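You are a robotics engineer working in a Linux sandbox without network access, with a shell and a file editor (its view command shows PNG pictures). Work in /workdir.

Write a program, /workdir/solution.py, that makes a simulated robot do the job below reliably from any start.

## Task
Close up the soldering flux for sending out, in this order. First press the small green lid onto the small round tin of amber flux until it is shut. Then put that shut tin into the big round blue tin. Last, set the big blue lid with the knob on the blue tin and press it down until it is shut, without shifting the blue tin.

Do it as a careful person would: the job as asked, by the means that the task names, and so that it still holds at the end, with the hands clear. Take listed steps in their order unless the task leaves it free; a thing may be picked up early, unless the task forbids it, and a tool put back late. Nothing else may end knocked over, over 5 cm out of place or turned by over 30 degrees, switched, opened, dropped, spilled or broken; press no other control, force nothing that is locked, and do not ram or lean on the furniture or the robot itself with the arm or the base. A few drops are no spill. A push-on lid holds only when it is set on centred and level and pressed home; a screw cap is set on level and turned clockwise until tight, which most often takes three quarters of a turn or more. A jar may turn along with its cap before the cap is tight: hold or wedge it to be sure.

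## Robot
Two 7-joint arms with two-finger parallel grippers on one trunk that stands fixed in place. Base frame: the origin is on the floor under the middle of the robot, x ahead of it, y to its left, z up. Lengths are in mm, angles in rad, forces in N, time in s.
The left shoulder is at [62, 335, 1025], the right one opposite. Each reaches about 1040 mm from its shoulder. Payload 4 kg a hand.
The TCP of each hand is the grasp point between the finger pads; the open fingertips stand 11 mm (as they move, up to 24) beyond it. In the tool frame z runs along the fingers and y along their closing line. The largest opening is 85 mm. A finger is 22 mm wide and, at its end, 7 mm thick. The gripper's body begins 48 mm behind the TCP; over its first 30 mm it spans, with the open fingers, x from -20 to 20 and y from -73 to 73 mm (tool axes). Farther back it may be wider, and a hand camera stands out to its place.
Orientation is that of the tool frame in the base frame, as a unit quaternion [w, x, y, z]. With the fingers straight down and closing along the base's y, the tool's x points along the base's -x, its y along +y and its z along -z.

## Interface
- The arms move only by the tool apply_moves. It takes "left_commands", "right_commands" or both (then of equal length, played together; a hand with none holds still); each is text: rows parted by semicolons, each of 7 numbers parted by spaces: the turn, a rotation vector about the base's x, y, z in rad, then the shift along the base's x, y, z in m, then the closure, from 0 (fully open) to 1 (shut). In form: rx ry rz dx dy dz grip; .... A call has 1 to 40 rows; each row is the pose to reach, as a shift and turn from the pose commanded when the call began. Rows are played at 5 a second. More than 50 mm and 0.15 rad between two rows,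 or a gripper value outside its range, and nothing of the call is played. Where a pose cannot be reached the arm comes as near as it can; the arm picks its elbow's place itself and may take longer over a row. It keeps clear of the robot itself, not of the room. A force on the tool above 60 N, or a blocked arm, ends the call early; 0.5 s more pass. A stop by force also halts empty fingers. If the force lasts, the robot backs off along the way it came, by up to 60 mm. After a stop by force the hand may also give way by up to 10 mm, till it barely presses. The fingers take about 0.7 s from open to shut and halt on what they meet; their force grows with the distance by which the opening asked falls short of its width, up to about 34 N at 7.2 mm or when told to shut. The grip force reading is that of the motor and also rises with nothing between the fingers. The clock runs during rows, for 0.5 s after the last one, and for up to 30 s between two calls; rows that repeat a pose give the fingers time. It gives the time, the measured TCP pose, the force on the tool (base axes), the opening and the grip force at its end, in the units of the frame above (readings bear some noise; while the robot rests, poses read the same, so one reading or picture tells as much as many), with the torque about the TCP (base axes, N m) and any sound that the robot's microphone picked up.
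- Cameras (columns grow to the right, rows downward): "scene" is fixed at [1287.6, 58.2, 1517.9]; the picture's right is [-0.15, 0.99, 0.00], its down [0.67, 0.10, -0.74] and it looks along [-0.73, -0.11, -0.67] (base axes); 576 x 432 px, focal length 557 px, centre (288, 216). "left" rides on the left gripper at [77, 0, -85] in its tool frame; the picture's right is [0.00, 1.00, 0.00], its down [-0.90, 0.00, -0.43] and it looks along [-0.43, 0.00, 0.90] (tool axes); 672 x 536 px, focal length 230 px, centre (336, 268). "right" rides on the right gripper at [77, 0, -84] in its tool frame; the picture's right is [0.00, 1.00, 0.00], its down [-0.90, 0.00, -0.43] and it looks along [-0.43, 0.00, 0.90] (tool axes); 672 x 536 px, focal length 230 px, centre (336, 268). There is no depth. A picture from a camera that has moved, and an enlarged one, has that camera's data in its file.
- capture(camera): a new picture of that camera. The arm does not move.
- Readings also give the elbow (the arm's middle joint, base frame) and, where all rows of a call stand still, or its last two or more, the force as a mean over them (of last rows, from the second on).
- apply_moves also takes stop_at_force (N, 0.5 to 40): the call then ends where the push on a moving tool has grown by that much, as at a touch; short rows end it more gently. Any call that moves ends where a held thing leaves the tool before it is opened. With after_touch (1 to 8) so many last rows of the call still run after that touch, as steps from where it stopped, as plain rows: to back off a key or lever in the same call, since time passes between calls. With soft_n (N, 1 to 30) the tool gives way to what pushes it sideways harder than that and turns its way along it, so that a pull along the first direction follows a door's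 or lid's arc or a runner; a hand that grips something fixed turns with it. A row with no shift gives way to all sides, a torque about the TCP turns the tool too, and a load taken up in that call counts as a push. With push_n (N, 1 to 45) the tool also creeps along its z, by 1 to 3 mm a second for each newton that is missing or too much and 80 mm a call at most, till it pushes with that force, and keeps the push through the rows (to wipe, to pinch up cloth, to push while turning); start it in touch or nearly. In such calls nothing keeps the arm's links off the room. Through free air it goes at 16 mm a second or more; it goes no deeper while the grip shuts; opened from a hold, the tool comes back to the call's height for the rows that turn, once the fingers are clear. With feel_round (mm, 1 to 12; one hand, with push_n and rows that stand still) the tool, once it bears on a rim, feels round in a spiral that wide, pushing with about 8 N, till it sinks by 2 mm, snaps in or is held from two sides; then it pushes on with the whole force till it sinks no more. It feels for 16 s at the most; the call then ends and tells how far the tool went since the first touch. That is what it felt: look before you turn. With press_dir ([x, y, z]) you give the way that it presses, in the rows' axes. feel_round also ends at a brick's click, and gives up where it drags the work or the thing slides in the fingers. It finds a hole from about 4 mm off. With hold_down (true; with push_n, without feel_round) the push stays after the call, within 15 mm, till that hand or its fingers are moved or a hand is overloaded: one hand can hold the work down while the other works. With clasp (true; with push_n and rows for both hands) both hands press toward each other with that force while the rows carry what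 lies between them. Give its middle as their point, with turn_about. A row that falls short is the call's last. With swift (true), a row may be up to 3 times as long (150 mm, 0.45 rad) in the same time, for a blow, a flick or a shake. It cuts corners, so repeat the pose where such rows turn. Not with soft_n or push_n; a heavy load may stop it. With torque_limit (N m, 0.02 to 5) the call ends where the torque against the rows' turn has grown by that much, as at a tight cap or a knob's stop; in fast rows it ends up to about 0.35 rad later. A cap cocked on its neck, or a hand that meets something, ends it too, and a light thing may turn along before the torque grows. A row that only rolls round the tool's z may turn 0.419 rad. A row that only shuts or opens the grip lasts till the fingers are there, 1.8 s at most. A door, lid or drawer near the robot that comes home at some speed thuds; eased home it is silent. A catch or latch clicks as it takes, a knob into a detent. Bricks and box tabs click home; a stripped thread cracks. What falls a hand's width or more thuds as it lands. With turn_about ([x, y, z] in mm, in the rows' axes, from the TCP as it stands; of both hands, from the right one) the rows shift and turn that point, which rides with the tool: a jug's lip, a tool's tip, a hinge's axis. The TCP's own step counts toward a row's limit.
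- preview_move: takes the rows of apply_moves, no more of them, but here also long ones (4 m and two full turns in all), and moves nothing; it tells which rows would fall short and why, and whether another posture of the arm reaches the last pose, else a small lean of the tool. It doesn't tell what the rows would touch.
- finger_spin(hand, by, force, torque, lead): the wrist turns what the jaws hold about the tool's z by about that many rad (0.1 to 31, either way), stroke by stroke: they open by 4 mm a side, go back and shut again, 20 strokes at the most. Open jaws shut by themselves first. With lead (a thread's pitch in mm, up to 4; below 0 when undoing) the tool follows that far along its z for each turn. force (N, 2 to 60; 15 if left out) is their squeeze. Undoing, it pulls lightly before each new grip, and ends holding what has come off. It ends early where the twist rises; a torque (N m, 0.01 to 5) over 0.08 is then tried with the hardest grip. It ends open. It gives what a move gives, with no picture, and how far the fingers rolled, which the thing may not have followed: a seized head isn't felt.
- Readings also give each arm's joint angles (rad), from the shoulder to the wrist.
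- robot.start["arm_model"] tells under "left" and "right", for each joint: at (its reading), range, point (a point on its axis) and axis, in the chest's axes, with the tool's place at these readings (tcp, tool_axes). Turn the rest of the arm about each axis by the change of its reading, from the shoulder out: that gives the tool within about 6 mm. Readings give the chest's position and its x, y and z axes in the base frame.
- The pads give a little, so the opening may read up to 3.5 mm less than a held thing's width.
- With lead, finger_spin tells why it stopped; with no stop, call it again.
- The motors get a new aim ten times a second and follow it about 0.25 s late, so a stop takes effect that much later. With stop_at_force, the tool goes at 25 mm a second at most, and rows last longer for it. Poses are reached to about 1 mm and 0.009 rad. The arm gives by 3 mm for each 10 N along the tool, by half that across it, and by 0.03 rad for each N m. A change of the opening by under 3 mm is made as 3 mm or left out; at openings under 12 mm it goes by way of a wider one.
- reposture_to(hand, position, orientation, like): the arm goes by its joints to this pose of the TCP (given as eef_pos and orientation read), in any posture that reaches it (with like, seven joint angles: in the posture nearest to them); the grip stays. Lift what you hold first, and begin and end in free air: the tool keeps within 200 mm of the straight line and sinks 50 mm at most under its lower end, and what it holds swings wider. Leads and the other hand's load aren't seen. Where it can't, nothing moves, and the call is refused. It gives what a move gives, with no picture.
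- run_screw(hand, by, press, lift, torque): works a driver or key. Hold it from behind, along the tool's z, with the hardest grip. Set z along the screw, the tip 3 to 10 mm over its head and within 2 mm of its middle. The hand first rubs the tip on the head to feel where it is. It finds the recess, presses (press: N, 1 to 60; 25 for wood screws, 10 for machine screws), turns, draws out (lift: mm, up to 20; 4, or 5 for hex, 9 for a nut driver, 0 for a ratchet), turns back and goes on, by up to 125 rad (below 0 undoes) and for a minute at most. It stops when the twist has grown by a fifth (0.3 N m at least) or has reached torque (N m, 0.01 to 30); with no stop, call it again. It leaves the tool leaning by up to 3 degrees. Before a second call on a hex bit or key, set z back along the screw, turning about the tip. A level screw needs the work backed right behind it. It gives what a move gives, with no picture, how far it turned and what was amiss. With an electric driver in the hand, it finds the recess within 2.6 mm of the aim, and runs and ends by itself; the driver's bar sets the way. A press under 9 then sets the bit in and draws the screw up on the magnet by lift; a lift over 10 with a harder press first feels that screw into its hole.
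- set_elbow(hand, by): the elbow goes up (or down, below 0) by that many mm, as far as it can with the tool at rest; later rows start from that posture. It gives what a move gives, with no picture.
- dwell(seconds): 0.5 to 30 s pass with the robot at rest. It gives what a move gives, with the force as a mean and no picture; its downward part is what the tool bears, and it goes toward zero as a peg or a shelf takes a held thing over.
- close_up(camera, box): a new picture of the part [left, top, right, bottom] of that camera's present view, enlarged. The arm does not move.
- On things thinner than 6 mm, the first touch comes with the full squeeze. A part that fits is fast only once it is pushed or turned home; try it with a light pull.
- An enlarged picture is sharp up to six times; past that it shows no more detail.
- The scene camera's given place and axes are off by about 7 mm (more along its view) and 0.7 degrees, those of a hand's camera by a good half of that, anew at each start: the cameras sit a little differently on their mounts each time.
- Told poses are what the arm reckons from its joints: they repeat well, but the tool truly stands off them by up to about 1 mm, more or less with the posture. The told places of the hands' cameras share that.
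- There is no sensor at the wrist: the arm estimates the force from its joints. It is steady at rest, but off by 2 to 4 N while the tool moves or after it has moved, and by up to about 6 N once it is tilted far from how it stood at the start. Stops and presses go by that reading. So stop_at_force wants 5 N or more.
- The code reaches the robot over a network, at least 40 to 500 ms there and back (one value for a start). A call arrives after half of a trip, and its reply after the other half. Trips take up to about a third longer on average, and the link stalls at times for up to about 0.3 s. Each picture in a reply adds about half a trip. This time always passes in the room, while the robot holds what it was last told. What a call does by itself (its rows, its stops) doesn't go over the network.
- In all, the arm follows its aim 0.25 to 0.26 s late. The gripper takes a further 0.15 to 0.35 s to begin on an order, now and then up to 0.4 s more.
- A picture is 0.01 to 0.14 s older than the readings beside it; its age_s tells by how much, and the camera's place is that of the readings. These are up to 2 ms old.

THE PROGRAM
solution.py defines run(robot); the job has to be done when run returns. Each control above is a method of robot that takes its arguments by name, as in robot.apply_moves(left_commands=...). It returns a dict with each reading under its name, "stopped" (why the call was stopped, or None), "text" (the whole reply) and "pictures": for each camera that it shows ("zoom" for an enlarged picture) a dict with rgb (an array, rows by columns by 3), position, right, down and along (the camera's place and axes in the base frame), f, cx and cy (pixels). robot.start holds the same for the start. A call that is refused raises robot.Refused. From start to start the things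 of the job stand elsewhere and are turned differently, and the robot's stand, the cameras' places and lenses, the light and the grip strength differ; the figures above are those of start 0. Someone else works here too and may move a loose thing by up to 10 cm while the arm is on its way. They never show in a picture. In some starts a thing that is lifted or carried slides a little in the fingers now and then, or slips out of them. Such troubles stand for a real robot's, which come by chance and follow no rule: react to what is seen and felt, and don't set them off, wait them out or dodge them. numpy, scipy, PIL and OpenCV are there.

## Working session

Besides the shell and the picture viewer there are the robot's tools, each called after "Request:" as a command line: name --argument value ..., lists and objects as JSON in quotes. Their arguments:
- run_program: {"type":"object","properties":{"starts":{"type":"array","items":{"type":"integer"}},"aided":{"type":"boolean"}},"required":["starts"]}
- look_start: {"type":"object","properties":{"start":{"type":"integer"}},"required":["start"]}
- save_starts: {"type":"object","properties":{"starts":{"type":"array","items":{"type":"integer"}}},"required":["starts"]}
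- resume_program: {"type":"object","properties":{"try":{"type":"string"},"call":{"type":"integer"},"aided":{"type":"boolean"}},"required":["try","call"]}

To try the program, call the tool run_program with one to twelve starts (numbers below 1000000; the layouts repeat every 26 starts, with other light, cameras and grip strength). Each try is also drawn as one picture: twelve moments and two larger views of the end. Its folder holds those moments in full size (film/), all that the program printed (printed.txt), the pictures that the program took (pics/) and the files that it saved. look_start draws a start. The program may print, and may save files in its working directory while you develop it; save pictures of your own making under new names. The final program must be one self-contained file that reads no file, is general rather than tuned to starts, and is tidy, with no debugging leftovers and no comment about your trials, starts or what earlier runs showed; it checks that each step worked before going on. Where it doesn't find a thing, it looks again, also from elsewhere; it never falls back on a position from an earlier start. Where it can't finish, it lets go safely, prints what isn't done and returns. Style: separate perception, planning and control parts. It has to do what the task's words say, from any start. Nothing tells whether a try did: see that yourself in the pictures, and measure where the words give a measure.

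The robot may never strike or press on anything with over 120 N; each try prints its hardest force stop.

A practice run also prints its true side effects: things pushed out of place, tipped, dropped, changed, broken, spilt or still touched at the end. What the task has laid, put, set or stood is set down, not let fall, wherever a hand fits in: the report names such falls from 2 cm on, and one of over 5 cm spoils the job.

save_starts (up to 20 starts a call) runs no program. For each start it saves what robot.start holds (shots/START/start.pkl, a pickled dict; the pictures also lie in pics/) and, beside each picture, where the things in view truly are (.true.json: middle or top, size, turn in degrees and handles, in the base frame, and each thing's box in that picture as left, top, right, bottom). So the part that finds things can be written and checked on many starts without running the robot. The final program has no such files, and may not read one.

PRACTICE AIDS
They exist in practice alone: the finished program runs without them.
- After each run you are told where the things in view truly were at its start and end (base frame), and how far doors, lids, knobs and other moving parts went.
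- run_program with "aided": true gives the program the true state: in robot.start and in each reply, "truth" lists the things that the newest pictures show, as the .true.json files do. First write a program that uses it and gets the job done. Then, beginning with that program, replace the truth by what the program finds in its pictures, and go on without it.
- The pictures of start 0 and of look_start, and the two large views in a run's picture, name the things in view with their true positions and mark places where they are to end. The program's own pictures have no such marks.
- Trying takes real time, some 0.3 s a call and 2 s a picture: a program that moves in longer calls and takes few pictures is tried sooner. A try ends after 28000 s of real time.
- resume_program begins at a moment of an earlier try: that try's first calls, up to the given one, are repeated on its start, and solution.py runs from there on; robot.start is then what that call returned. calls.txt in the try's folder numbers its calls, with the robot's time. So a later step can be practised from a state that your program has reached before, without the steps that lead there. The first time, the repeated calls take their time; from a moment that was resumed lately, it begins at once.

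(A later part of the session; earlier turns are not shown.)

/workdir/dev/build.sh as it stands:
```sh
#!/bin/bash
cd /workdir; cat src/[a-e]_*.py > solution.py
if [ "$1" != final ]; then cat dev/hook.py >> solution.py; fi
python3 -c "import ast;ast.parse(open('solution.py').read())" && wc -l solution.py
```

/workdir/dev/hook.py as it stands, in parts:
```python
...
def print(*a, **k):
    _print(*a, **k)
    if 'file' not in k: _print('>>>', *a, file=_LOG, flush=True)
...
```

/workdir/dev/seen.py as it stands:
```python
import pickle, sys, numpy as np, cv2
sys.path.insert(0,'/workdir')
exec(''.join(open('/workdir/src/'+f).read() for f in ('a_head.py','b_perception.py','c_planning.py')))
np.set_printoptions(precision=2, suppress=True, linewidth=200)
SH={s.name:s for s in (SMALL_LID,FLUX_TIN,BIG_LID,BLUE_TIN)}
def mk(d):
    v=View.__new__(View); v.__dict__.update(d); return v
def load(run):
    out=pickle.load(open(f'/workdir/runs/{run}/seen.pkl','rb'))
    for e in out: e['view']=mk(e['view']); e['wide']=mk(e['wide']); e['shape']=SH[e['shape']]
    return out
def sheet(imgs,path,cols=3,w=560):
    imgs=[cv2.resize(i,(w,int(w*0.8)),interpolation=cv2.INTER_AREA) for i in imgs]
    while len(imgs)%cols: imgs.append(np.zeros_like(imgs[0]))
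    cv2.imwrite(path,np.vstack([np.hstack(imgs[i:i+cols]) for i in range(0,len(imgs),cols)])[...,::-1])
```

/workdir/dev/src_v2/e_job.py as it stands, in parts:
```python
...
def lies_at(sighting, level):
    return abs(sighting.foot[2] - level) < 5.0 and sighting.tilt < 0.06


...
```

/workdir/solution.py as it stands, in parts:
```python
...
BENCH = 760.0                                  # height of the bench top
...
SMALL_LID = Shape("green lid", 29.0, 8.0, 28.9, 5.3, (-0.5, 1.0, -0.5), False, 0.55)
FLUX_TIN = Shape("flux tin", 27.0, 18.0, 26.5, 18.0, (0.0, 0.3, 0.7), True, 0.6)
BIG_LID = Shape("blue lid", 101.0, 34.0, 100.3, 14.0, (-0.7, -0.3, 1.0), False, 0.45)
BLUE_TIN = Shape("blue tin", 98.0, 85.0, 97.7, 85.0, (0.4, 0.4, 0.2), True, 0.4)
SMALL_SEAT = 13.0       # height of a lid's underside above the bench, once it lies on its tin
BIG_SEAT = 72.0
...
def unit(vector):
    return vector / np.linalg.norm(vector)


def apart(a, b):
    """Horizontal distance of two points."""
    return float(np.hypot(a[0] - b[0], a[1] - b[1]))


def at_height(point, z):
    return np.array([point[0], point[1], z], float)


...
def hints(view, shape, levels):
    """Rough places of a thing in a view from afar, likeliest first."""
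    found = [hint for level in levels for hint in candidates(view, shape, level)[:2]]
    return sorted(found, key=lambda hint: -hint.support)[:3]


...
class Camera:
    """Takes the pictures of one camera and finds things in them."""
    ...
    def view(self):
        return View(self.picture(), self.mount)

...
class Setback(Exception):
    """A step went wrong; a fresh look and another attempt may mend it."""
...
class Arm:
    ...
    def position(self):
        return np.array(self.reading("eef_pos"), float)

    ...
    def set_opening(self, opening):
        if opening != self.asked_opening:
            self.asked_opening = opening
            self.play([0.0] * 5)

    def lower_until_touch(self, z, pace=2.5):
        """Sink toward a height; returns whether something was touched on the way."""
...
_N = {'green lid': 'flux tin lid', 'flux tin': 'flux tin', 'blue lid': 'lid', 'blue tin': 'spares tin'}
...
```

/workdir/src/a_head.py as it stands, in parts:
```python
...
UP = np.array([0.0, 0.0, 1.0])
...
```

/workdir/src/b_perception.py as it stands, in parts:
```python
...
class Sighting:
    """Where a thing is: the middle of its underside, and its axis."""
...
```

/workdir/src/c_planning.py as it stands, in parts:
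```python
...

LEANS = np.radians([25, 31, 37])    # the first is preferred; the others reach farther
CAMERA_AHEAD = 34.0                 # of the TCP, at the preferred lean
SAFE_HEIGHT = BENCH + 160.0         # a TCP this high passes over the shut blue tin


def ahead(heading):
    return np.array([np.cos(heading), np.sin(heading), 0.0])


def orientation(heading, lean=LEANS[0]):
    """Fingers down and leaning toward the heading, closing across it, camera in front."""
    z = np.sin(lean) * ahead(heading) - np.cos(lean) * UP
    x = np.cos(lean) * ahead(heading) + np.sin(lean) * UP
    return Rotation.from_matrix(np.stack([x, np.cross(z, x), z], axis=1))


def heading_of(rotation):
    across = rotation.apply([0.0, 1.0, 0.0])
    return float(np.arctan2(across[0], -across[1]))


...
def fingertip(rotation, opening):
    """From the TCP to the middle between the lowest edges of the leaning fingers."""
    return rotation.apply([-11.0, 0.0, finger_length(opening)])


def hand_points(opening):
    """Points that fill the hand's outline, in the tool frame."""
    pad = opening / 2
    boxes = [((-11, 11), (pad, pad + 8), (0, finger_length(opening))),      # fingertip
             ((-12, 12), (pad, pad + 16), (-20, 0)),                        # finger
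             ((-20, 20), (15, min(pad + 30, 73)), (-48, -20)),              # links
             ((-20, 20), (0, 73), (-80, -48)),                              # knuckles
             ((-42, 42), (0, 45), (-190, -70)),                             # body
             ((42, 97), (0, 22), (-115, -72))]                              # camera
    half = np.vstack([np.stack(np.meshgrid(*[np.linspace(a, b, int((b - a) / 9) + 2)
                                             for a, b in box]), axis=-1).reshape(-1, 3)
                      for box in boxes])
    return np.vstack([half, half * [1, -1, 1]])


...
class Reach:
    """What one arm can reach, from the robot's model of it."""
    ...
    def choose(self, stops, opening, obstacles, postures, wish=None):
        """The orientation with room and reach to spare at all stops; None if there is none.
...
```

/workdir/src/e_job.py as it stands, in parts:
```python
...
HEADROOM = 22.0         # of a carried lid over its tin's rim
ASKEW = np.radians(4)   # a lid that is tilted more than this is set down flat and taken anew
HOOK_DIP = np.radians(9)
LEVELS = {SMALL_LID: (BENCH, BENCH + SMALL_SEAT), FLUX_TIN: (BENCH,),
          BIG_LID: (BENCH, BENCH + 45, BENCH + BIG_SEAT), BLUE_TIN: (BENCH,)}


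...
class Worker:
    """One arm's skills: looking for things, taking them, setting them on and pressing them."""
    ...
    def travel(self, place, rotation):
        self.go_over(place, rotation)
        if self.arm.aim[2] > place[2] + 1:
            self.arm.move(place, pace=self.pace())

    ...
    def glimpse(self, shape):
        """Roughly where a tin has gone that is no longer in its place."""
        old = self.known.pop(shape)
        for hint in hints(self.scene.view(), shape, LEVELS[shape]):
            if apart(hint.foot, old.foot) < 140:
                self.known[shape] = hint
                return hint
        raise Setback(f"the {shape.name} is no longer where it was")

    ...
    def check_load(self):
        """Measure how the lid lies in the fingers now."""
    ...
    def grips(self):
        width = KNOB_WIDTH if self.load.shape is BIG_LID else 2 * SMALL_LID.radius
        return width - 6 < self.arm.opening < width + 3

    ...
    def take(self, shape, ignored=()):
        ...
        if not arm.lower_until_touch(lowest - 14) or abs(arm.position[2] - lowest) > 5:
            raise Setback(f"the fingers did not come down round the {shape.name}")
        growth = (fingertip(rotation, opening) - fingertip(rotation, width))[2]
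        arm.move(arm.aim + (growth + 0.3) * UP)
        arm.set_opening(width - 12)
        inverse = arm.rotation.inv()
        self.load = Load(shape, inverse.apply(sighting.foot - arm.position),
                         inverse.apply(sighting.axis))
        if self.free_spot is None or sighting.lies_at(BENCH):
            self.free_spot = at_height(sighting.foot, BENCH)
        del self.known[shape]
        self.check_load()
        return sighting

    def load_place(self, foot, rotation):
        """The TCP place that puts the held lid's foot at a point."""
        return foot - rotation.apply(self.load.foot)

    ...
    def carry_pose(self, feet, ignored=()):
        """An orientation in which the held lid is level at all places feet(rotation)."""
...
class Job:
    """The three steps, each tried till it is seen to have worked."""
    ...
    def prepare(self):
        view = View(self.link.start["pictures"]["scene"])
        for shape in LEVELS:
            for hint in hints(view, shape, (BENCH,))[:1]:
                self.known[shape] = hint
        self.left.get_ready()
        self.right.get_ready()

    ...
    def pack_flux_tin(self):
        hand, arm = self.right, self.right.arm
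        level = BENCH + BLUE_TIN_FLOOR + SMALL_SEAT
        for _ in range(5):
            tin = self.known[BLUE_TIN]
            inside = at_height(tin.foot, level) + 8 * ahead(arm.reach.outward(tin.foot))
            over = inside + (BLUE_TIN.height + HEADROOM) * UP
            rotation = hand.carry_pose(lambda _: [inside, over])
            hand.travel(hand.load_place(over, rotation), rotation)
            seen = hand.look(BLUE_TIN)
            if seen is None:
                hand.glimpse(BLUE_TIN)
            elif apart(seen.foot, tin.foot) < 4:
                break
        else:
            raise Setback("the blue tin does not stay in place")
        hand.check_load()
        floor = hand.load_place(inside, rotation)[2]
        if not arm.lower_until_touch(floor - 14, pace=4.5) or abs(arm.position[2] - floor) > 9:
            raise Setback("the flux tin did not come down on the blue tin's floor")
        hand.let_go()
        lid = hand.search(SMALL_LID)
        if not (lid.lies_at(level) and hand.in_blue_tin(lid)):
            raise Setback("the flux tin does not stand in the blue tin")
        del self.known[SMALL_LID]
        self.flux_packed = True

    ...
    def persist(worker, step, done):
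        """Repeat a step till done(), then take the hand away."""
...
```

```bash
cd /workdir; python3 - <<'E'
def sub(f,a,b):
    s=open(f).read(); assert s.count(a)==1,(f,a,s.count(a)); open(f,'w').write(s.replace(a,b))
J='src/e_job.py'
sub(J,'''LEVELS = {SMALL_LID: (BENCH, BENCH + SMALL_SEAT), FLUX_TIN: (BENCH,),
          BIG_LID: (BENCH, BENCH + 45, BENCH + BIG_SEAT), BLUE_TIN: (BENCH,)}
''','''LEVELS = {SMALL_LID: (BENCH, BENCH + SMALL_SEAT), FLUX_TIN: (BENCH,), BLUE_TIN: (BENCH,),
          BIG_LID: (BENCH, BENCH + 35, BENCH + 55, BENCH + BIG_SEAT, BENCH + 85)}
''')
sub(J,'''ASKEW = np.radians(4)   # a lid that is tilted more than this is set down flat and taken anew
''','''STEEP = np.radians(12)  # a lid that is found so tilted is laid flat and taken anew,
ASKEW = np.radians(4)   # and so is one that turns this far in the fingers
''')
sub(J,'''        if self.free_spot is None or sighting.lies_at(BENCH):
''','''        if self.free_spot is None:
''')
sub(J,'''        self.check_load()
        return sighting
''','''        self.check_load()
        if sighting.tilt > STEEP:
            raise Setback(f"the {shape.name} did not lie flat")
        return sighting
''')
sub(J,'''        old = self.known.pop(shape)
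        for hint in hints(self.scene.view(), shape, LEVELS[shape]):
            if apart(hint.foot, old.foot) < 140:
                self.known[shape] = hint
                return hint
''','''        for hint in hints(self.scene.view(), shape, LEVELS[shape]):
            if apart(hint.foot, self.known[shape].foot) < 140:
                self.known[shape] = hint
                return
''')
sub(J,'''        if not arm.lower_until_touch(floor - 14, pace=4.5) or abs(arm.position[2] - floor) > 9:
''','''        touched = arm.lower_until_touch(floor - 14, pace=4.5)
        if not (touched and hand.grips() and abs(arm.position[2] - floor) < 9):
''')
E
cat > dev/exp_flux.py <<'E'

# ---- experiment: let the shut flux tin fall at an offset from the blue tin's middle
_look = Worker.look
def _lk(self, shape, near=None, span=250.0):
    v0 = Camera.view
    def v(cam):
        x = v0(cam); _SEEN.append(dict(shape=shape.name, view=x.__dict__, wide=x.__dict__, guess=None, true=_TRUE.get(_N[shape.name]), who='look', n=cam.link.robot.n)); return x
    Camera.view = v
    try: return _look(self, shape, near, span)
    finally: Camera.view = v0
Worker.look = _lk
_pack = Job.pack_flux_tin; _done = []
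def _p(self):
    if _done: return _pack(self)
    _done.append(1)
    hand = self.right; tin = self.known[BLUE_TIN]
    d = OFFSETS[min(range(len(TINS)), key=lambda i: apart(TINS[i], tin.foot))]
    over = at_height(tin.foot, BENCH + 16 + 85 + HEADROOM)
    rotation = hand.carry_pose(lambda r: [over])
    hand.travel(hand.load_place(over + d * unit(at_height(hand.arm.aim - over, 0)), rotation), rotation)
    hand.arm.set_opening(66.0); hand.arm.set_opening(46.0)
    raise Setback('dropped at %d' % d)
Job.pack_flux_tin = _p
def _jr(self):
    self.prepare()
    self.persist(self.right, self.flux_steps, lambda: self.flux_packed)
Job.run = _jr
ATTEMPTS = 3
TINS = [(711, -64), (728, 28), (759, 33), (686, 69), (733, 2), (742, -35)]   # starts 0 2 5 6 8 1
OFFSETS = [150, 115, 102, 88, 72, 30]
E
dev/build.sh; cat dev/exp_flux.py >> solution.py
```

```text
1181 solution.py
```

Request:
run_program --starts '[0,2,5,6,8,1]' --aided true

```text
start 0: the program ran to its end; ended at 236 s after 127 calls; force stops 0; side effects: none; picture: runs/017_start0/film.png
truly, at the start (base frame, mm): flux tin middle [690.0, -241.0, 769.0], turned 52.0 degrees; spares tin middle [711.0, -64.0, 802.0], turned 17.0 degrees; lid middle [740.0, 250.0, 777.0], turned -90.0 degrees
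truly, at the end (base frame, mm): flux tin middle [718.0, -61.0, 773.0], turned 32.0 degrees; spares tin middle [711.0, -64.0, 802.0], turned 17.0 degrees; lid middle [740.0, 250.0, 777.0], turned -90.0 degrees; six volt battery middle [915.0, 395.0, 813.0], turned -93.0 degrees; torch charging plug middle [688.0, -701.0, 797.0], turned -90.0 degrees; torch slider middle [631.0, -705.0, 792.0], slid to 0.0 (shut 0.0, open 7.0); yellow torch middle [649.0, -705.0, 775.0], turned -90.0 degrees; six volt battery middle [975.0, 391.0, 813.0], turned -89.0 degrees; soldering iron switch middle [649.0, -785.0, 800.0], turned to -12.0 degrees (shut -12.0, open 12.0); black meter lead middle [925.0, 233.0, 763.0]; fan bottom plate middle [1004.0, -464.0, 787.0], turned -68.0 degrees; flux tin lid middle [718.0, -61.0, 780.0], turned -87.0 degrees; power strip switch middle [740.0, -785.0, 800.0], turned to 12.0 degrees (shut -12.0, open 12.0); worn power switch button middle [981.0, -578.0, 807.0], slid to -0.0 (shut 0.0, open 3.0); worn power switch middle [989.0, -564.0, 805.0], turned -118.0 degrees; black battery wire middle [1011.0, -439.0, 796.0]
truly, parts that move: torch slider slides from 0 (shut) to 7 (open) mm: 0 at the start, 0 to 0 on the way, 0 at the end; soldering iron switch turns from -12 (shut) to 12 (open) degrees: -12 at the start, -12 to -12 on the way, -12 at the end; power strip switch turns from -12 (shut) to 12 (open) degrees: 12 at the start, 12 to 12 on the way, 12 at the end; new power switch button slides from 0 (shut) to 3 (open) mm: -0 at the start, -0 to -0 on the way, -0 at the end; worn power switch button slides from 0 (shut) to 3 (open) mm: -0 at the start, -0 to -0 on the way, -0 at the end; fan speed slider slides from 0 (shut) to 5 (open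) mm: 0 at the start, 0 to 0 on the way, 0 at the end; voltmeter dial turns from 0 (shut) to 90 (open) degrees: 0 at the start, 0 to 0 on the way, 0 at the end
Setback: dropped at 150.
Not done: shutting the blue tin.

start 2: the program ran to its end; ended at 230 s after 118 calls; force stops 0; side effects: none; picture: runs/017_start2/film.png
truly, at the start (base frame, mm): flux tin middle [811.0, -386.0, 769.0], turned 126.0 degrees; spares tin middle [728.0, 28.0, 802.0], turned -39.0 degrees; lid middle [740.0, 300.0, 777.0], turned -90.0 degrees
truly, at the end (base frame, mm): flux tin middle [714.0, -143.0, 771.0], turned 150.0 degrees; spares tin middle [728.0, 28.0, 802.0], turned -39.0 degrees; lid middle [740.0, 300.0, 777.0], turned -90.0 degrees; torch charging plug middle [688.0, -651.0, 797.0], turned -90.0 degrees; torch slider middle [631.0, -655.0, 792.0], slid to 0.0 (shut 0.0, open 7.0); yellow torch middle [649.0, -655.0, 775.0], turned -90.0 degrees; six volt battery middle [915.0, 445.0, 813.0], turned -93.0 degrees; soldering iron switch middle [649.0, -735.0, 800.0], turned to -12.0 degrees (shut -12.0, open 12.0); flux tin lid middle [714.0, -143.0, 764.0], turned 14.0 degrees; power strip switch middle [740.0, -735.0, 800.0], turned to 12.0 degrees (shut -12.0, open 12.0); six volt battery middle [975.0, 441.0, 813.0], turned -89.0 degrees; black meter lead middle [925.0, 283.0, 763.0]; worn power switch button middle [981.0, -528.0, 807.0], slid to -0.0 (shut 0.0, open 3.0); fan bottom plate middle [1004.0, -414.0, 787.0], turned -68.0 degrees; worn power switch middle [989.0, -514.0, 805.0], turned -118.0 degrees; soldering iron plug middle [653.0, -808.0, 810.0], turned -90.0 degrees
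truly, parts that move: torch slider slides from 0 (shut) to 7 (open) mm: 0 at the start, 0 to 0 on the way, 0 at the end; soldering iron switch turns from -12 (shut) to 12 (open) degrees: -12 at the start, -12 to -12 on the way, -12 at the end; power strip switch turns from -12 (shut) to 12 (open) degrees: 12 at the start, 12 to 12 on the way, 12 at the end; new power switch button slides from 0 (shut) to 3 (open) mm: -0 at the start, -0 to -0 on the way, -0 at the end; voltmeter dial turns from 0 (shut) to 90 (open) degrees: 0 at the start, 0 to 0 on the way, 0 at the end; worn power switch button slides from 0 (shut) to 3 (open) mm: -0 at the start, -0 to -0 on the way, -0 at the end; fan speed slider slides from 0 (shut) to 5 (open) mm: 0 at the start, 0 to 0 on the way, 0 at the end; night lamp slider slides from 0 (shut) to 5 (open) mm: 0 at the start, 0 to 0 on the way, 0 at the end
Setback: dropped at 115.
Setback: the green lid was not found.
Setback: the green lid was not found.
Not done: putting it into the blue tin, shutting the blue tin.

start 5: the program ran to its end; ended at 214 s after 118 calls; force stops 0; side effects: none; picture: runs/017_start5/film.png
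truly, at the start (base frame, mm): flux tin middle [811.0, -357.0, 769.0], turned -74.0 degrees; spares tin middle [759.0, 33.0, 802.0], turned 96.0 degrees; lid middle [790.0, 300.0, 777.0], turned -90.0 degrees
truly, at the end (base frame, mm): flux tin middle [742.0, -142.0, 771.0], turned 9.0 degrees; spares tin middle [759.0, 33.0, 802.0], turned 96.0 degrees; lid middle [790.0, 300.0, 777.0], turned -90.0 degrees; torch slider middle [681.0, -655.0, 792.0], slid to 0.0 (shut 0.0, open 7.0); torch charging plug middle [738.0, -651.0, 797.0], turned -90.0 degrees; yellow torch middle [699.0, -655.0, 775.0], turned -90.0 degrees; soldering iron switch middle [699.0, -735.0, 800.0], turned to -12.0 degrees (shut -12.0, open 12.0); flux tin lid middle [742.0, -142.0, 764.0], turned 32.0 degrees; six volt battery middle [965.0, 445.0, 813.0], turned -93.0 degrees; power strip switch middle [791.0, -735.0, 800.0], turned to 12.0 degrees (shut -12.0, open 12.0); soldering iron plug middle [703.0, -808.0, 810.0], turned -90.0 degrees
truly, parts that move: torch slider slides from 0 (shut) to 7 (open) mm: 0 at the start, 0 to 0 on the way, 0 at the end; soldering iron switch turns from -12 (shut) to 12 (open) degrees: -12 at the start, -12 to -12 on the way, -12 at the end; power strip switch turns from -12 (shut) to 12 (open) degrees: 12 at the start, 12 to 12 on the way, 12 at the end; new power switch button slides from 0 (shut) to 3 (open) mm: -0 at the start, -0 to -0 on the way, -0 at the end; voltmeter dial turns from 0 (shut) to 90 (open) degrees: 0 at the start, 0 to 0 on the way, 0 at the end; worn power switch button slides from 0 (shut) to 3 (open) mm: -0 at the start, -0 to -0 on the way, -0 at the end
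Setback: dropped at 102.
Setback: the green lid was not found.
Setback: the green lid was not found.
Not done: putting it into the blue tin, shutting the blue tin.

start 6: the program ran to its end; ended at 268 s after 127 calls; force stops 0; side effects: none; picture: runs/017_start6/film.png
truly, at the start (base frame, mm): flux tin middle [677.0, -160.0, 769.0], turned -24.0 degrees; spares tin middle [686.0, 69.0, 802.0], turned -80.0 degrees; lid middle [740.0, 300.0, 777.0], turned -90.0 degrees
truly, at the end (base frame, mm): flux tin middle [653.0, 4.0, 792.0], turned -23.0 degrees; spares tin middle [686.0, 69.0, 802.0], turned -80.0 degrees; lid middle [740.0, 300.0, 777.0], turned -90.0 degrees; torch charging plug middle [688.0, -651.0, 797.0], turned -90.0 degrees; torch slider middle [631.0, -655.0, 792.0], slid to 0.0 (shut 0.0, open 7.0); yellow torch middle [649.0, -655.0, 775.0], turned -90.0 degrees; six volt battery middle [915.0, 445.0, 813.0], turned -93.0 degrees; soldering iron switch middle [649.0, -735.0, 800.0], turned to -12.0 degrees (shut -12.0, open 12.0); power strip switch middle [740.0, -735.0, 800.0], turned to 12.0 degrees (shut -12.0, open 12.0); six volt battery middle [975.0, 441.0, 813.0], turned -89.0 degrees; black meter lead middle [925.0, 283.0, 763.0]; worn power switch button middle [981.0, -528.0, 807.0], slid to -0.0 (shut 0.0, open 3.0); fan bottom plate middle [1004.0, -414.0, 787.0], turned -68.0 degrees; worn power switch middle [989.0, -514.0, 805.0], turned -118.0 degrees; soldering iron plug middle [653.0, -808.0, 810.0], turned -90.0 degrees; power strip cord middle [845.0, -735.0, 790.0]
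truly, parts that move: torch slider slides from 0 (shut) to 7 (open) mm: 0 at the start, 0 to 0 on the way, 0 at the end; soldering iron switch turns from -12 (shut) to 12 (open) degrees: -12 at the start, -12 to -12 on the way, -12 at the end; power strip switch turns from -12 (shut) to 12 (open) degrees: 12 at the start, 12 to 12 on the way, 12 at the end; new power switch button slides from 0 (shut) to 3 (open) mm: -0 at the start, -0 to -0 on the way, -0 at the end; voltmeter dial turns from 0 (shut) to 90 (open) degrees: 0 at the start, 0 to 0 on the way, 0 at the end; worn power switch button slides from 0 (shut) to 3 (open) mm: -0 at the start, -0 to -0 on the way, -0 at the end
Setback: dropped at 88.
Setback: the green lid was not found.
Setback: the green lid was not found.
Not done: putting it into the blue tin, shutting the blue tin.

start 8: the program ran to its end; ended at 205 s after 118 calls; force stops 0; side effects: none; picture: runs/017_start8/film.png
truly, at the start (base frame, mm): flux tin middle [757.0, -270.0, 769.0], turned 134.0 degrees; spares tin middle [733.0, 2.0, 802.0], turned -5.0 degrees; lid middle [790.0, 300.0, 777.0], turned -90.0 degrees
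truly, at the end (base frame, mm): flux tin middle [729.0, -46.0, 775.0], turned -146.0 degrees; spares tin middle [733.0, 2.0, 802.0], turned -5.0 degrees; lid middle [790.0, 300.0, 777.0], turned -90.0 degrees; torch slider middle [681.0, -655.0, 792.0], slid to 0.0 (shut 0.0, open 7.0); torch charging plug middle [738.0, -651.0, 797.0], turned -90.0 degrees; yellow torch middle [699.0, -655.0, 775.0], turned -90.0 degrees; soldering iron switch middle [699.0, -735.0, 800.0], turned to -12.0 degrees (shut -12.0, open 12.0); six volt battery middle [965.0, 445.0, 813.0], turned -93.0 degrees; power strip switch middle [790.0, -735.0, 800.0], turned to 12.0 degrees (shut -12.0, open 12.0); soldering iron plug middle [703.0, -808.0, 810.0], turned -90.0 degrees
truly, parts that move: torch slider slides from 0 (shut) to 7 (open) mm: 0 at the start, 0 to 0 on the way, 0 at the end; soldering iron switch turns from -12 (shut) to 12 (open) degrees: -12 at the start, -12 to -12 on the way, -12 at the end; power strip switch turns from -12 (shut) to 12 (open) degrees: 12 at the start, 12 to 12 on the way, 12 at the end; new power switch button slides from 0 (shut) to 3 (open) mm: -0 at the start, -0 to -0 on the way, -0 at the end; worn power switch button slides from 0 (shut) to 3 (open) mm: -0 at the start, -0 to -0 on the way, -0 at the end; voltmeter dial turns from 0 (shut) to 90 (open) degrees: 0 at the start, 0 to 0 on the way, 0 at the end
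Setback: dropped at 72.
Setback: the green lid was not found.
Setback: the green lid was not found.
Not done: putting it into the blue tin, shutting the blue tin.

start 1: the program ran to its end; ended at 177 s after 94 calls; force stops 0; side effects: none; picture: runs/017_start1/film.png
truly, at the start (base frame, mm): flux tin middle [700.0, -266.0, 769.0], turned 166.0 degrees; spares tin middle [742.0, -35.0, 802.0], turned 162.0 degrees; lid middle [740.0, 350.0, 777.0], turned -90.0 degrees
truly, at the end (base frame, mm): flux tin middle [731.0, -62.0, 773.0], turned -177.0 degrees; spares tin middle [742.0, -35.0, 802.0], turned 162.0 degrees; lid middle [740.0, 350.0, 777.0], turned -90.0 degrees; torch slider middle [631.0, -605.0, 792.0], slid to 0.0 (shut 0.0, open 7.0); torch charging plug middle [688.0, -601.0, 797.0], turned -90.0 degrees; yellow torch middle [649.0, -605.0, 775.0], turned -90.0 degrees; soldering iron switch middle [649.0, -685.0, 800.0], turned to -12.0 degrees (shut -12.0, open 12.0); power strip switch middle [740.0, -685.0, 800.0], turned to 12.0 degrees (shut -12.0, open 12.0); six volt battery middle [915.0, 495.0, 813.0], turned -93.0 degrees; soldering iron plug middle [653.0, -758.0, 810.0], turned -90.0 degrees; black meter lead middle [925.0, 333.0, 763.0]; power strip cord middle [845.0, -685.0, 790.0]; power strip plug middle [743.0, -758.0, 810.0], turned -90.0 degrees; six volt battery middle [975.0, 491.0, 813.0], turned -89.0 degrees; worn power switch button middle [981.0, -478.0, 807.0], slid to -0.0 (shut 0.0, open 3.0); worn power switch middle [989.0, -464.0, 805.0], turned -118.0 degrees
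truly, parts that move: torch slider slides from 0 (shut) to 7 (open) mm: 0 at the start, 0 to 0 on the way, 0 at the end; soldering iron switch turns from -12 (shut) to 12 (open) degrees: -12 at the start, -12 to -12 on the way, -12 at the end; power strip switch turns from -12 (shut) to 12 (open) degrees: 12 at the start, 12 to 12 on the way, 12 at the end; new power switch button slides from 0 (shut) to 3 (open) mm: -0 at the start, -0 to -0 on the way, -0 at the end; worn power switch button slides from 0 (shut) to 3 (open) mm: -0 at the start, -0 to -0 on the way, -0 at the end; fan speed slider slides from 0 (shut) to 5 (open) mm: 0 at the start, 0 to 0 on the way, 0 at the end; night lamp slider slides from 0 (shut) to 5 (open) mm: 0 at the start, 0 to 0 on the way, 0 at the end
Setback: dropped at 30.
Setback: the hand cannot get at the green lid.
Setback: the hand cannot get at the green lid.
Not done: putting it into the blue tin, shutting the blue tin.
```

```bash
cd /workdir; awk '/dropped at/{f=1} f' runs/017_start1/log.txt | grep "see\|>>>" | cut -c1-140; python3 - <<'E'
exec(open('/workdir/dev/seen.py').read())
ims=[]
for s in (2,5,6,8,1):
    n=[int(l.split()[0][1:]) for l in open('runs/017_start%d/log.txt'%s) if 'set_opening<_p' in l][-1]
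    S=[e for e in load('017_start%d'%s) if e['who']=='look' and e['n']>n]
    ims+= [S[0]['wide'].rgb]
sheet(ims,'dev/o.png',3,520)
E
```

```text
>>> Setback: dropped at 30.
   see look<_lk<search blue tin [741.65 -34.99 759.56] tilt 0.0 sup 0.88 err [-0.35  0.01  0.06] truetilt 0
   see look<_lk<search green lid [730.61 -62.42 774.36] tilt 0.0 sup 1.00 err [-0.39 -0.42 -1.64] truetilt 0
>>> Setback: the hand cannot get at the green lid.
   see look<_lk<search blue tin [741.75 -34.97 759.48] tilt 0.0 sup 0.89 err [-0.25  0.03 -0.02] truetilt 0
   see look<_lk<search green lid [730.6  -62.45 774.35] tilt 0.0 sup 1.00 err [-0.4  -0.45 -1.65] truetilt 0
>>> Setback: the hand cannot get at the green lid.
>>> Not done: putting it into the blue tin, shutting the blue tin.
```

View /workdir/dev/o.png

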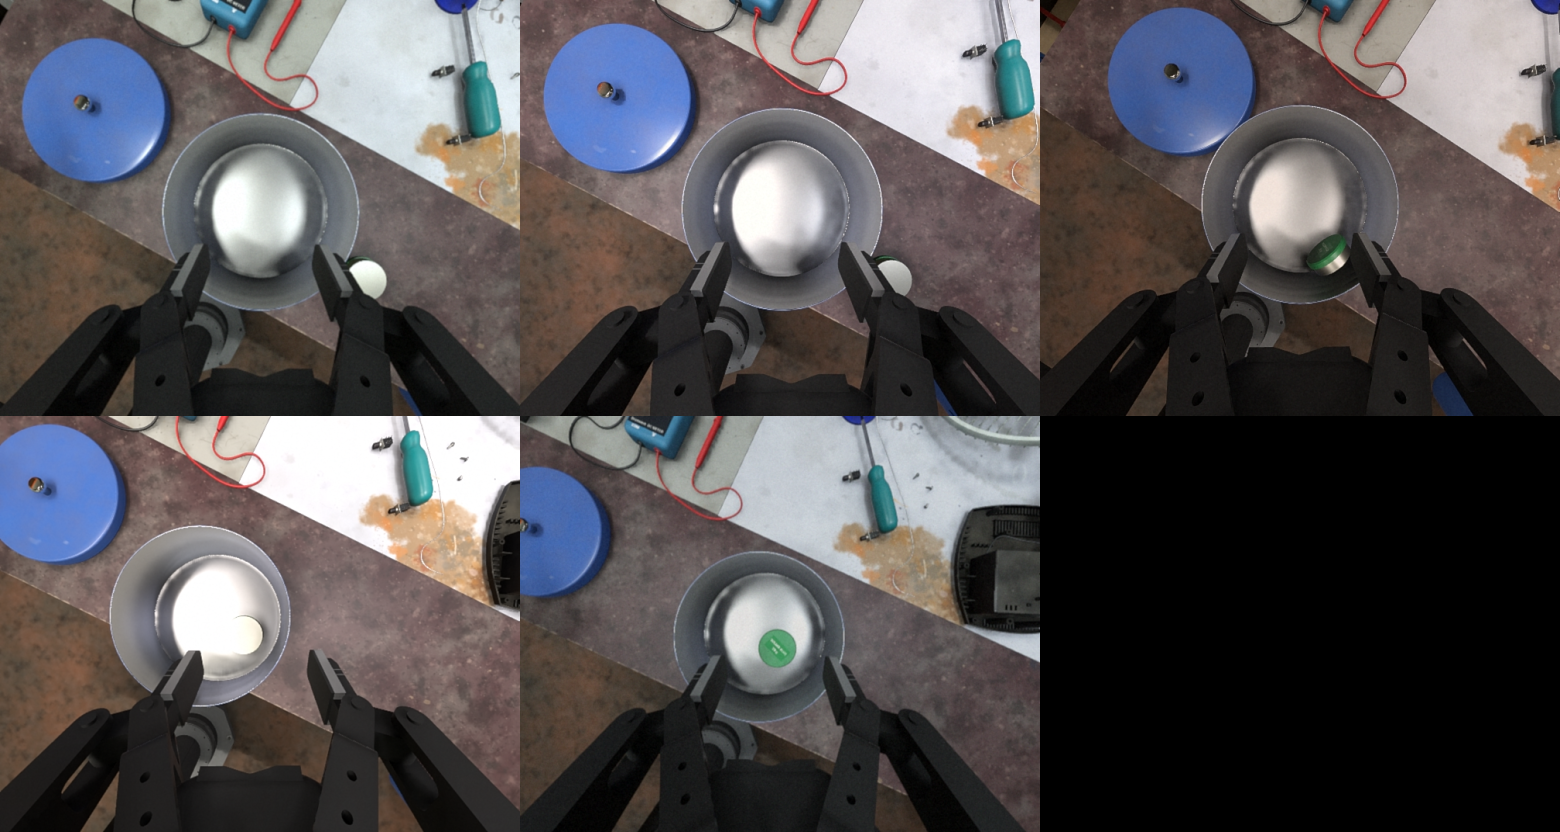

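```bash
cd /workdir; python3 - <<'E'
exec(open('/workdir/dev/seen.py').read())
import glob
st=pickle.load(open(sorted(glob.glob('shots/*/start.pkl'))[0],'rb'))
R=Reach(st,'right'); print(R.length,R.hand,R.shoulder)
def trial(leans):
  for tinxy in ((742,-35),(759,33),(686,69),(655,0)):
    tin=Sighting(np.array([*tinxy,760.]),UP); row=[]
    for d in (10,25,40,55,64):
        s=''
        for a in (-135,-90,-45,0,90,180):
            f=tin.foot+d*ahead(np.radians(a))+3*UP
            def stops(r):
                p=f-5*ahead(heading_of(r))-fingertip(r,69); return [p,p+45*UP]
            r=R.choose(stops,69,{BLUE_TIN:tin},[orientation(0,np.radians(l)) for l in leans])
            s+=' --' if r is None else ' %2.0f'%np.degrees(np.arcsin(r.apply([1,0,0])[2]))
        row.append(s)
    print(tinxy,' |'.join(row))
trial([25,31,37]); print(); trial([25,31,37,15,6,-3])
E
python3 - <<'E'
import cv2,glob
f=sorted(glob.glob('/workdir/runs/017_start1/film/*')); print(f)
E
```

```text
735.3360398852458 309.50008077543373 [  56.6 -334.3 1024.7]
(742, -35)  -- 25 25 25 25 -- | -- 25 25 25 25 -- | -- -- 25 25 25 -- | -- -- 37 37 37 -- | -- -- 37 37 37 --
(759, 33)  -- 25 25 25 25 -- | -- -- 25 25 25 -- | -- -- 31 25 31 -- | -- -- 37 31 37 -- | -- -- -- 37 -- --
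(686, 69)  -- 25 25 25 25 -- | -- -- 25 25 25 -- | -- -- 25 25 25 -- | -- -- 37 31 31 -- | -- -- 37 37 37 --
(655, 0)  -- 25 25 25 25 25 | -- 25 25 25 25 -- | -- 31 25 25 25 -- | -- 37 31 37 37 -- | -- -- 37 37 37 --

(742, -35)   6 25 25 25 25  6 |  6 25 25 25 25  6 | -- -- 25 25 25 -- | -- -- 37 37 37 -- | -- -- 37 37 37 --
(759, 33)  15 15 25 25 25 15 | -- -- 25 25 25 -- | -- -- 31 25 31 -- | -- -- 37 31 37 -- | -- -- -- 37 -- --
(686, 69)   6 15 25 25 25  6 |  6  6 25 25 25  6 | -- -- 25 25 25 -- | -- -- 37 31 31 -- | -- -- 37 37 37 --
(655, 0)   6  6 25 25 25  6 |  6 25 25 25 25  6 | -3 31 25 25 25 -3 | -- 37 31 37 37 -- | -- -- 37 37 37 --
['/workdir/runs/017_start1/film/00_0s.png', '/workdir/runs/017_start1/film/01_12s.png', '/workdir/runs/017_start1/film/02_31s.png', '/workdir/runs/017_start1/film/03_45s.png', '/workdir/runs/017_start1/film/04_62s.png', '/workdir/runs/017_start1/film/05_75s.png', '/workdir/runs/017_start1/film/06_93s.png', '/workdir/runs/017_start1/film/07_105s.png', '/workdir/runs/017_start1/film/08_123s.png', '/workdir/runs/017_start1/film/09_137s.png', '/workdir/runs/017_start1/film/10_163s.png', '/workdir/runs/017_start1/film/11_177s.png']
```

```bash
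cd /workdir; grep "lower_until_touch<pack" runs/015_start26/log.txt runs/015_start7/log.txt runs/015_start28/log.txt runs/014_start26/log.txt| cut -c1-90; ls runs/015_start26/film runs/014_start26/film runs/015_start7/film | tr '\n' ' '; python3 - <<'E'
import cv2,glob,numpy as np
ims=[]
for f in sorted(glob.glob('/workdir/runs/015_start26/film/*'))[4:8:1][:3]:
    i=cv2.imread(f); print(f,i.shape); ims.append(i)
cv2.imwrite('/workdir/dev/o.png',np.hstack(ims))
E
```

```text
runs/015_start26/log.txt:#107 t176 lower_until_touch<pack_flux_tin r [716.9, -62.0, 786.3]
runs/015_start7/log.txt:#82 t160 lower_until_touch<pack_flux_tin r [698.2, -7.1, 785.3] F 
runs/015_start28/log.txt:#82 t145 lower_until_touch<pack_flux_tin r [736.7, 31.5, 786.9] F
runs/014_start26/log.txt:#82 t142 lower_until_touch<pack_flux_tin r [716.7, -61.1, 786.5] 
runs/014_start26/film: 00_0s.png 01_22s.png 02_49s.png 03_67s.png 04_91s.png 05_114s.png 06_144s.png 07_186s.png 08_237s.png 09_280s.png 10_351s.png 11_416s.png  runs/015_start26/film: 00_0s.png 01_17s.png 02_41s.png 03_62s.png 04_80s.png 05_104s.png 06_124s.png 07_156s.png 08_189s.png 09_227s.png 10_282s.png 11_319s.png  runs/015_start7/film: 00_0s.png 01_17s.png 02_38s.png 03_55s.png 04_73s.png 05_93s.png 06_118s.png 07_143s.png 08_174s.png 09_210s.png 10_249s.png 11_280s.png /workdir/runs/015_start26/film/04_80s.png (400, 640, 3)
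/workdir/runs/015_start26/film/05_104s.png (400, 640, 3)
/workdir/runs/015_start26/film/06_124s.png (400, 640, 3)
```

View /workdir/dev/o.png

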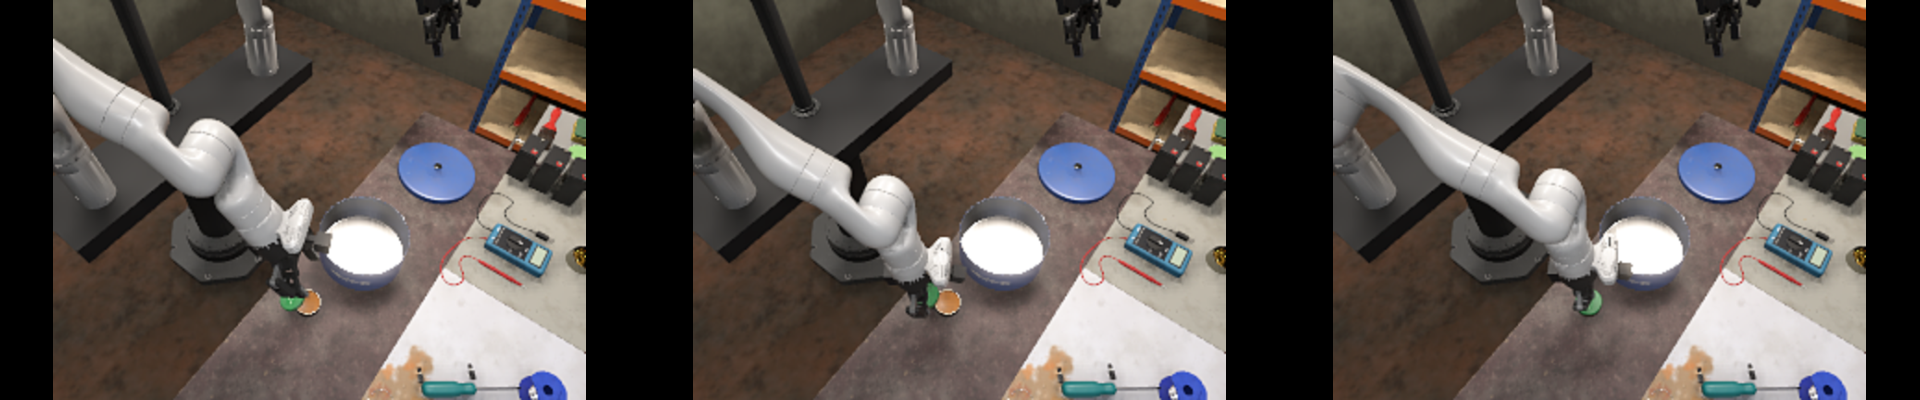

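```bash
cd /workdir; python3 - <<'E'
def sub(f,a,b):
    s=open(f).read(); assert s.count(a)==1,(f,a,s.count(a)); open(f,'w').write(s.replace(a,b))
C='src/c_planning.py'
sub(C,'''             ((-42, 42), (0, 45), (-190, -70)),                             # body
''','''             ((-42, 42), (0, 18), (-190, -78)),                             # round body
             ((-32, 32), (18, 33), (-190, -78)),
             ((-18, 18), (33, 45), (-190, -78)),
''')
sub(C,'''LEANS = np.radians([25, 31, 37])    # the first is preferred; the others reach farther
CAMERA_AHEAD = 34.0                 # of the TCP, at the preferred lean
SAFE_HEIGHT = BENCH + 160.0         # a TCP this high passes over the shut blue tin
''','''LEANS = np.radians([25, 31, 37, 17, 9, 0])  # the first is preferred; the others give reach or room
CAMERA_AHEAD = 34.0                         # of the TCP, at the preferred lean
SAFE_HEIGHT = BENCH + 160.0                 # a TCP this high passes over the shut blue tin
''')
E
python3 - <<'E'
exec(open('/workdir/dev/seen.py').read())
import glob,time
st=pickle.load(open(sorted(glob.glob('shots/*/start.pkl'))[0],'rb'))
R=Reach(st,'right'); print(len(hand_points(69)))
def trial(leans):
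  for tinxy in ((742,-35),(759,33),(686,69),(655,0)):
    tin=Sighting(np.array([*tinxy,760.]),UP); row=[]
    for d in (10,25,40,55,64):
        s=''
        for a in (-135,-90,-45,0,90,180):
            f=tin.foot+d*ahead(np.radians(a))+3*UP
            def stops(r):
                p=f-5*ahead(heading_of(r))-fingertip(r,69); return [p,p+45*UP]
            r=R.choose(stops,69,{BLUE_TIN:tin},[orientation(0,l) for l in leans])
            s+=' --' if r is None else ' %2.0f'%np.degrees(np.arcsin(r.apply([1,0,0])[2]))
        row.append(s)
    print(tinxy,' |'.join(row))
t=time.time(); trial(LEANS); print((time.time()-t)/120)
E
```

```text
4040
(742, -35)   9 25 25 25 25  9 |  9 25 25 25 25  9 |  0 -- 25 25 25  0 | -- -- 37 37 37 -- | -- -- 37 37 37 --
(759, 33)  17 17 25 25 25 17 |  9 -- 25 25 25 -- | -- -- 31 25 31 -- | -- -- 37 31 37 -- | -- -- -- 37 -- --
(686, 69)   9  9 25 25 25  9 |  9  9 25 25 25  9 |  0 -- 25 25 25  0 | -- -- 37 31 31 -- | -- -- 37 37 37 --
(655, 0)   9 25 25 25 25  9 |  0 25 25 25 25  0 |  0 31 25 25 25  0 | -- 37 31 37 37 -- | -- -- 37 37 37 --
0.048234208424886064
```

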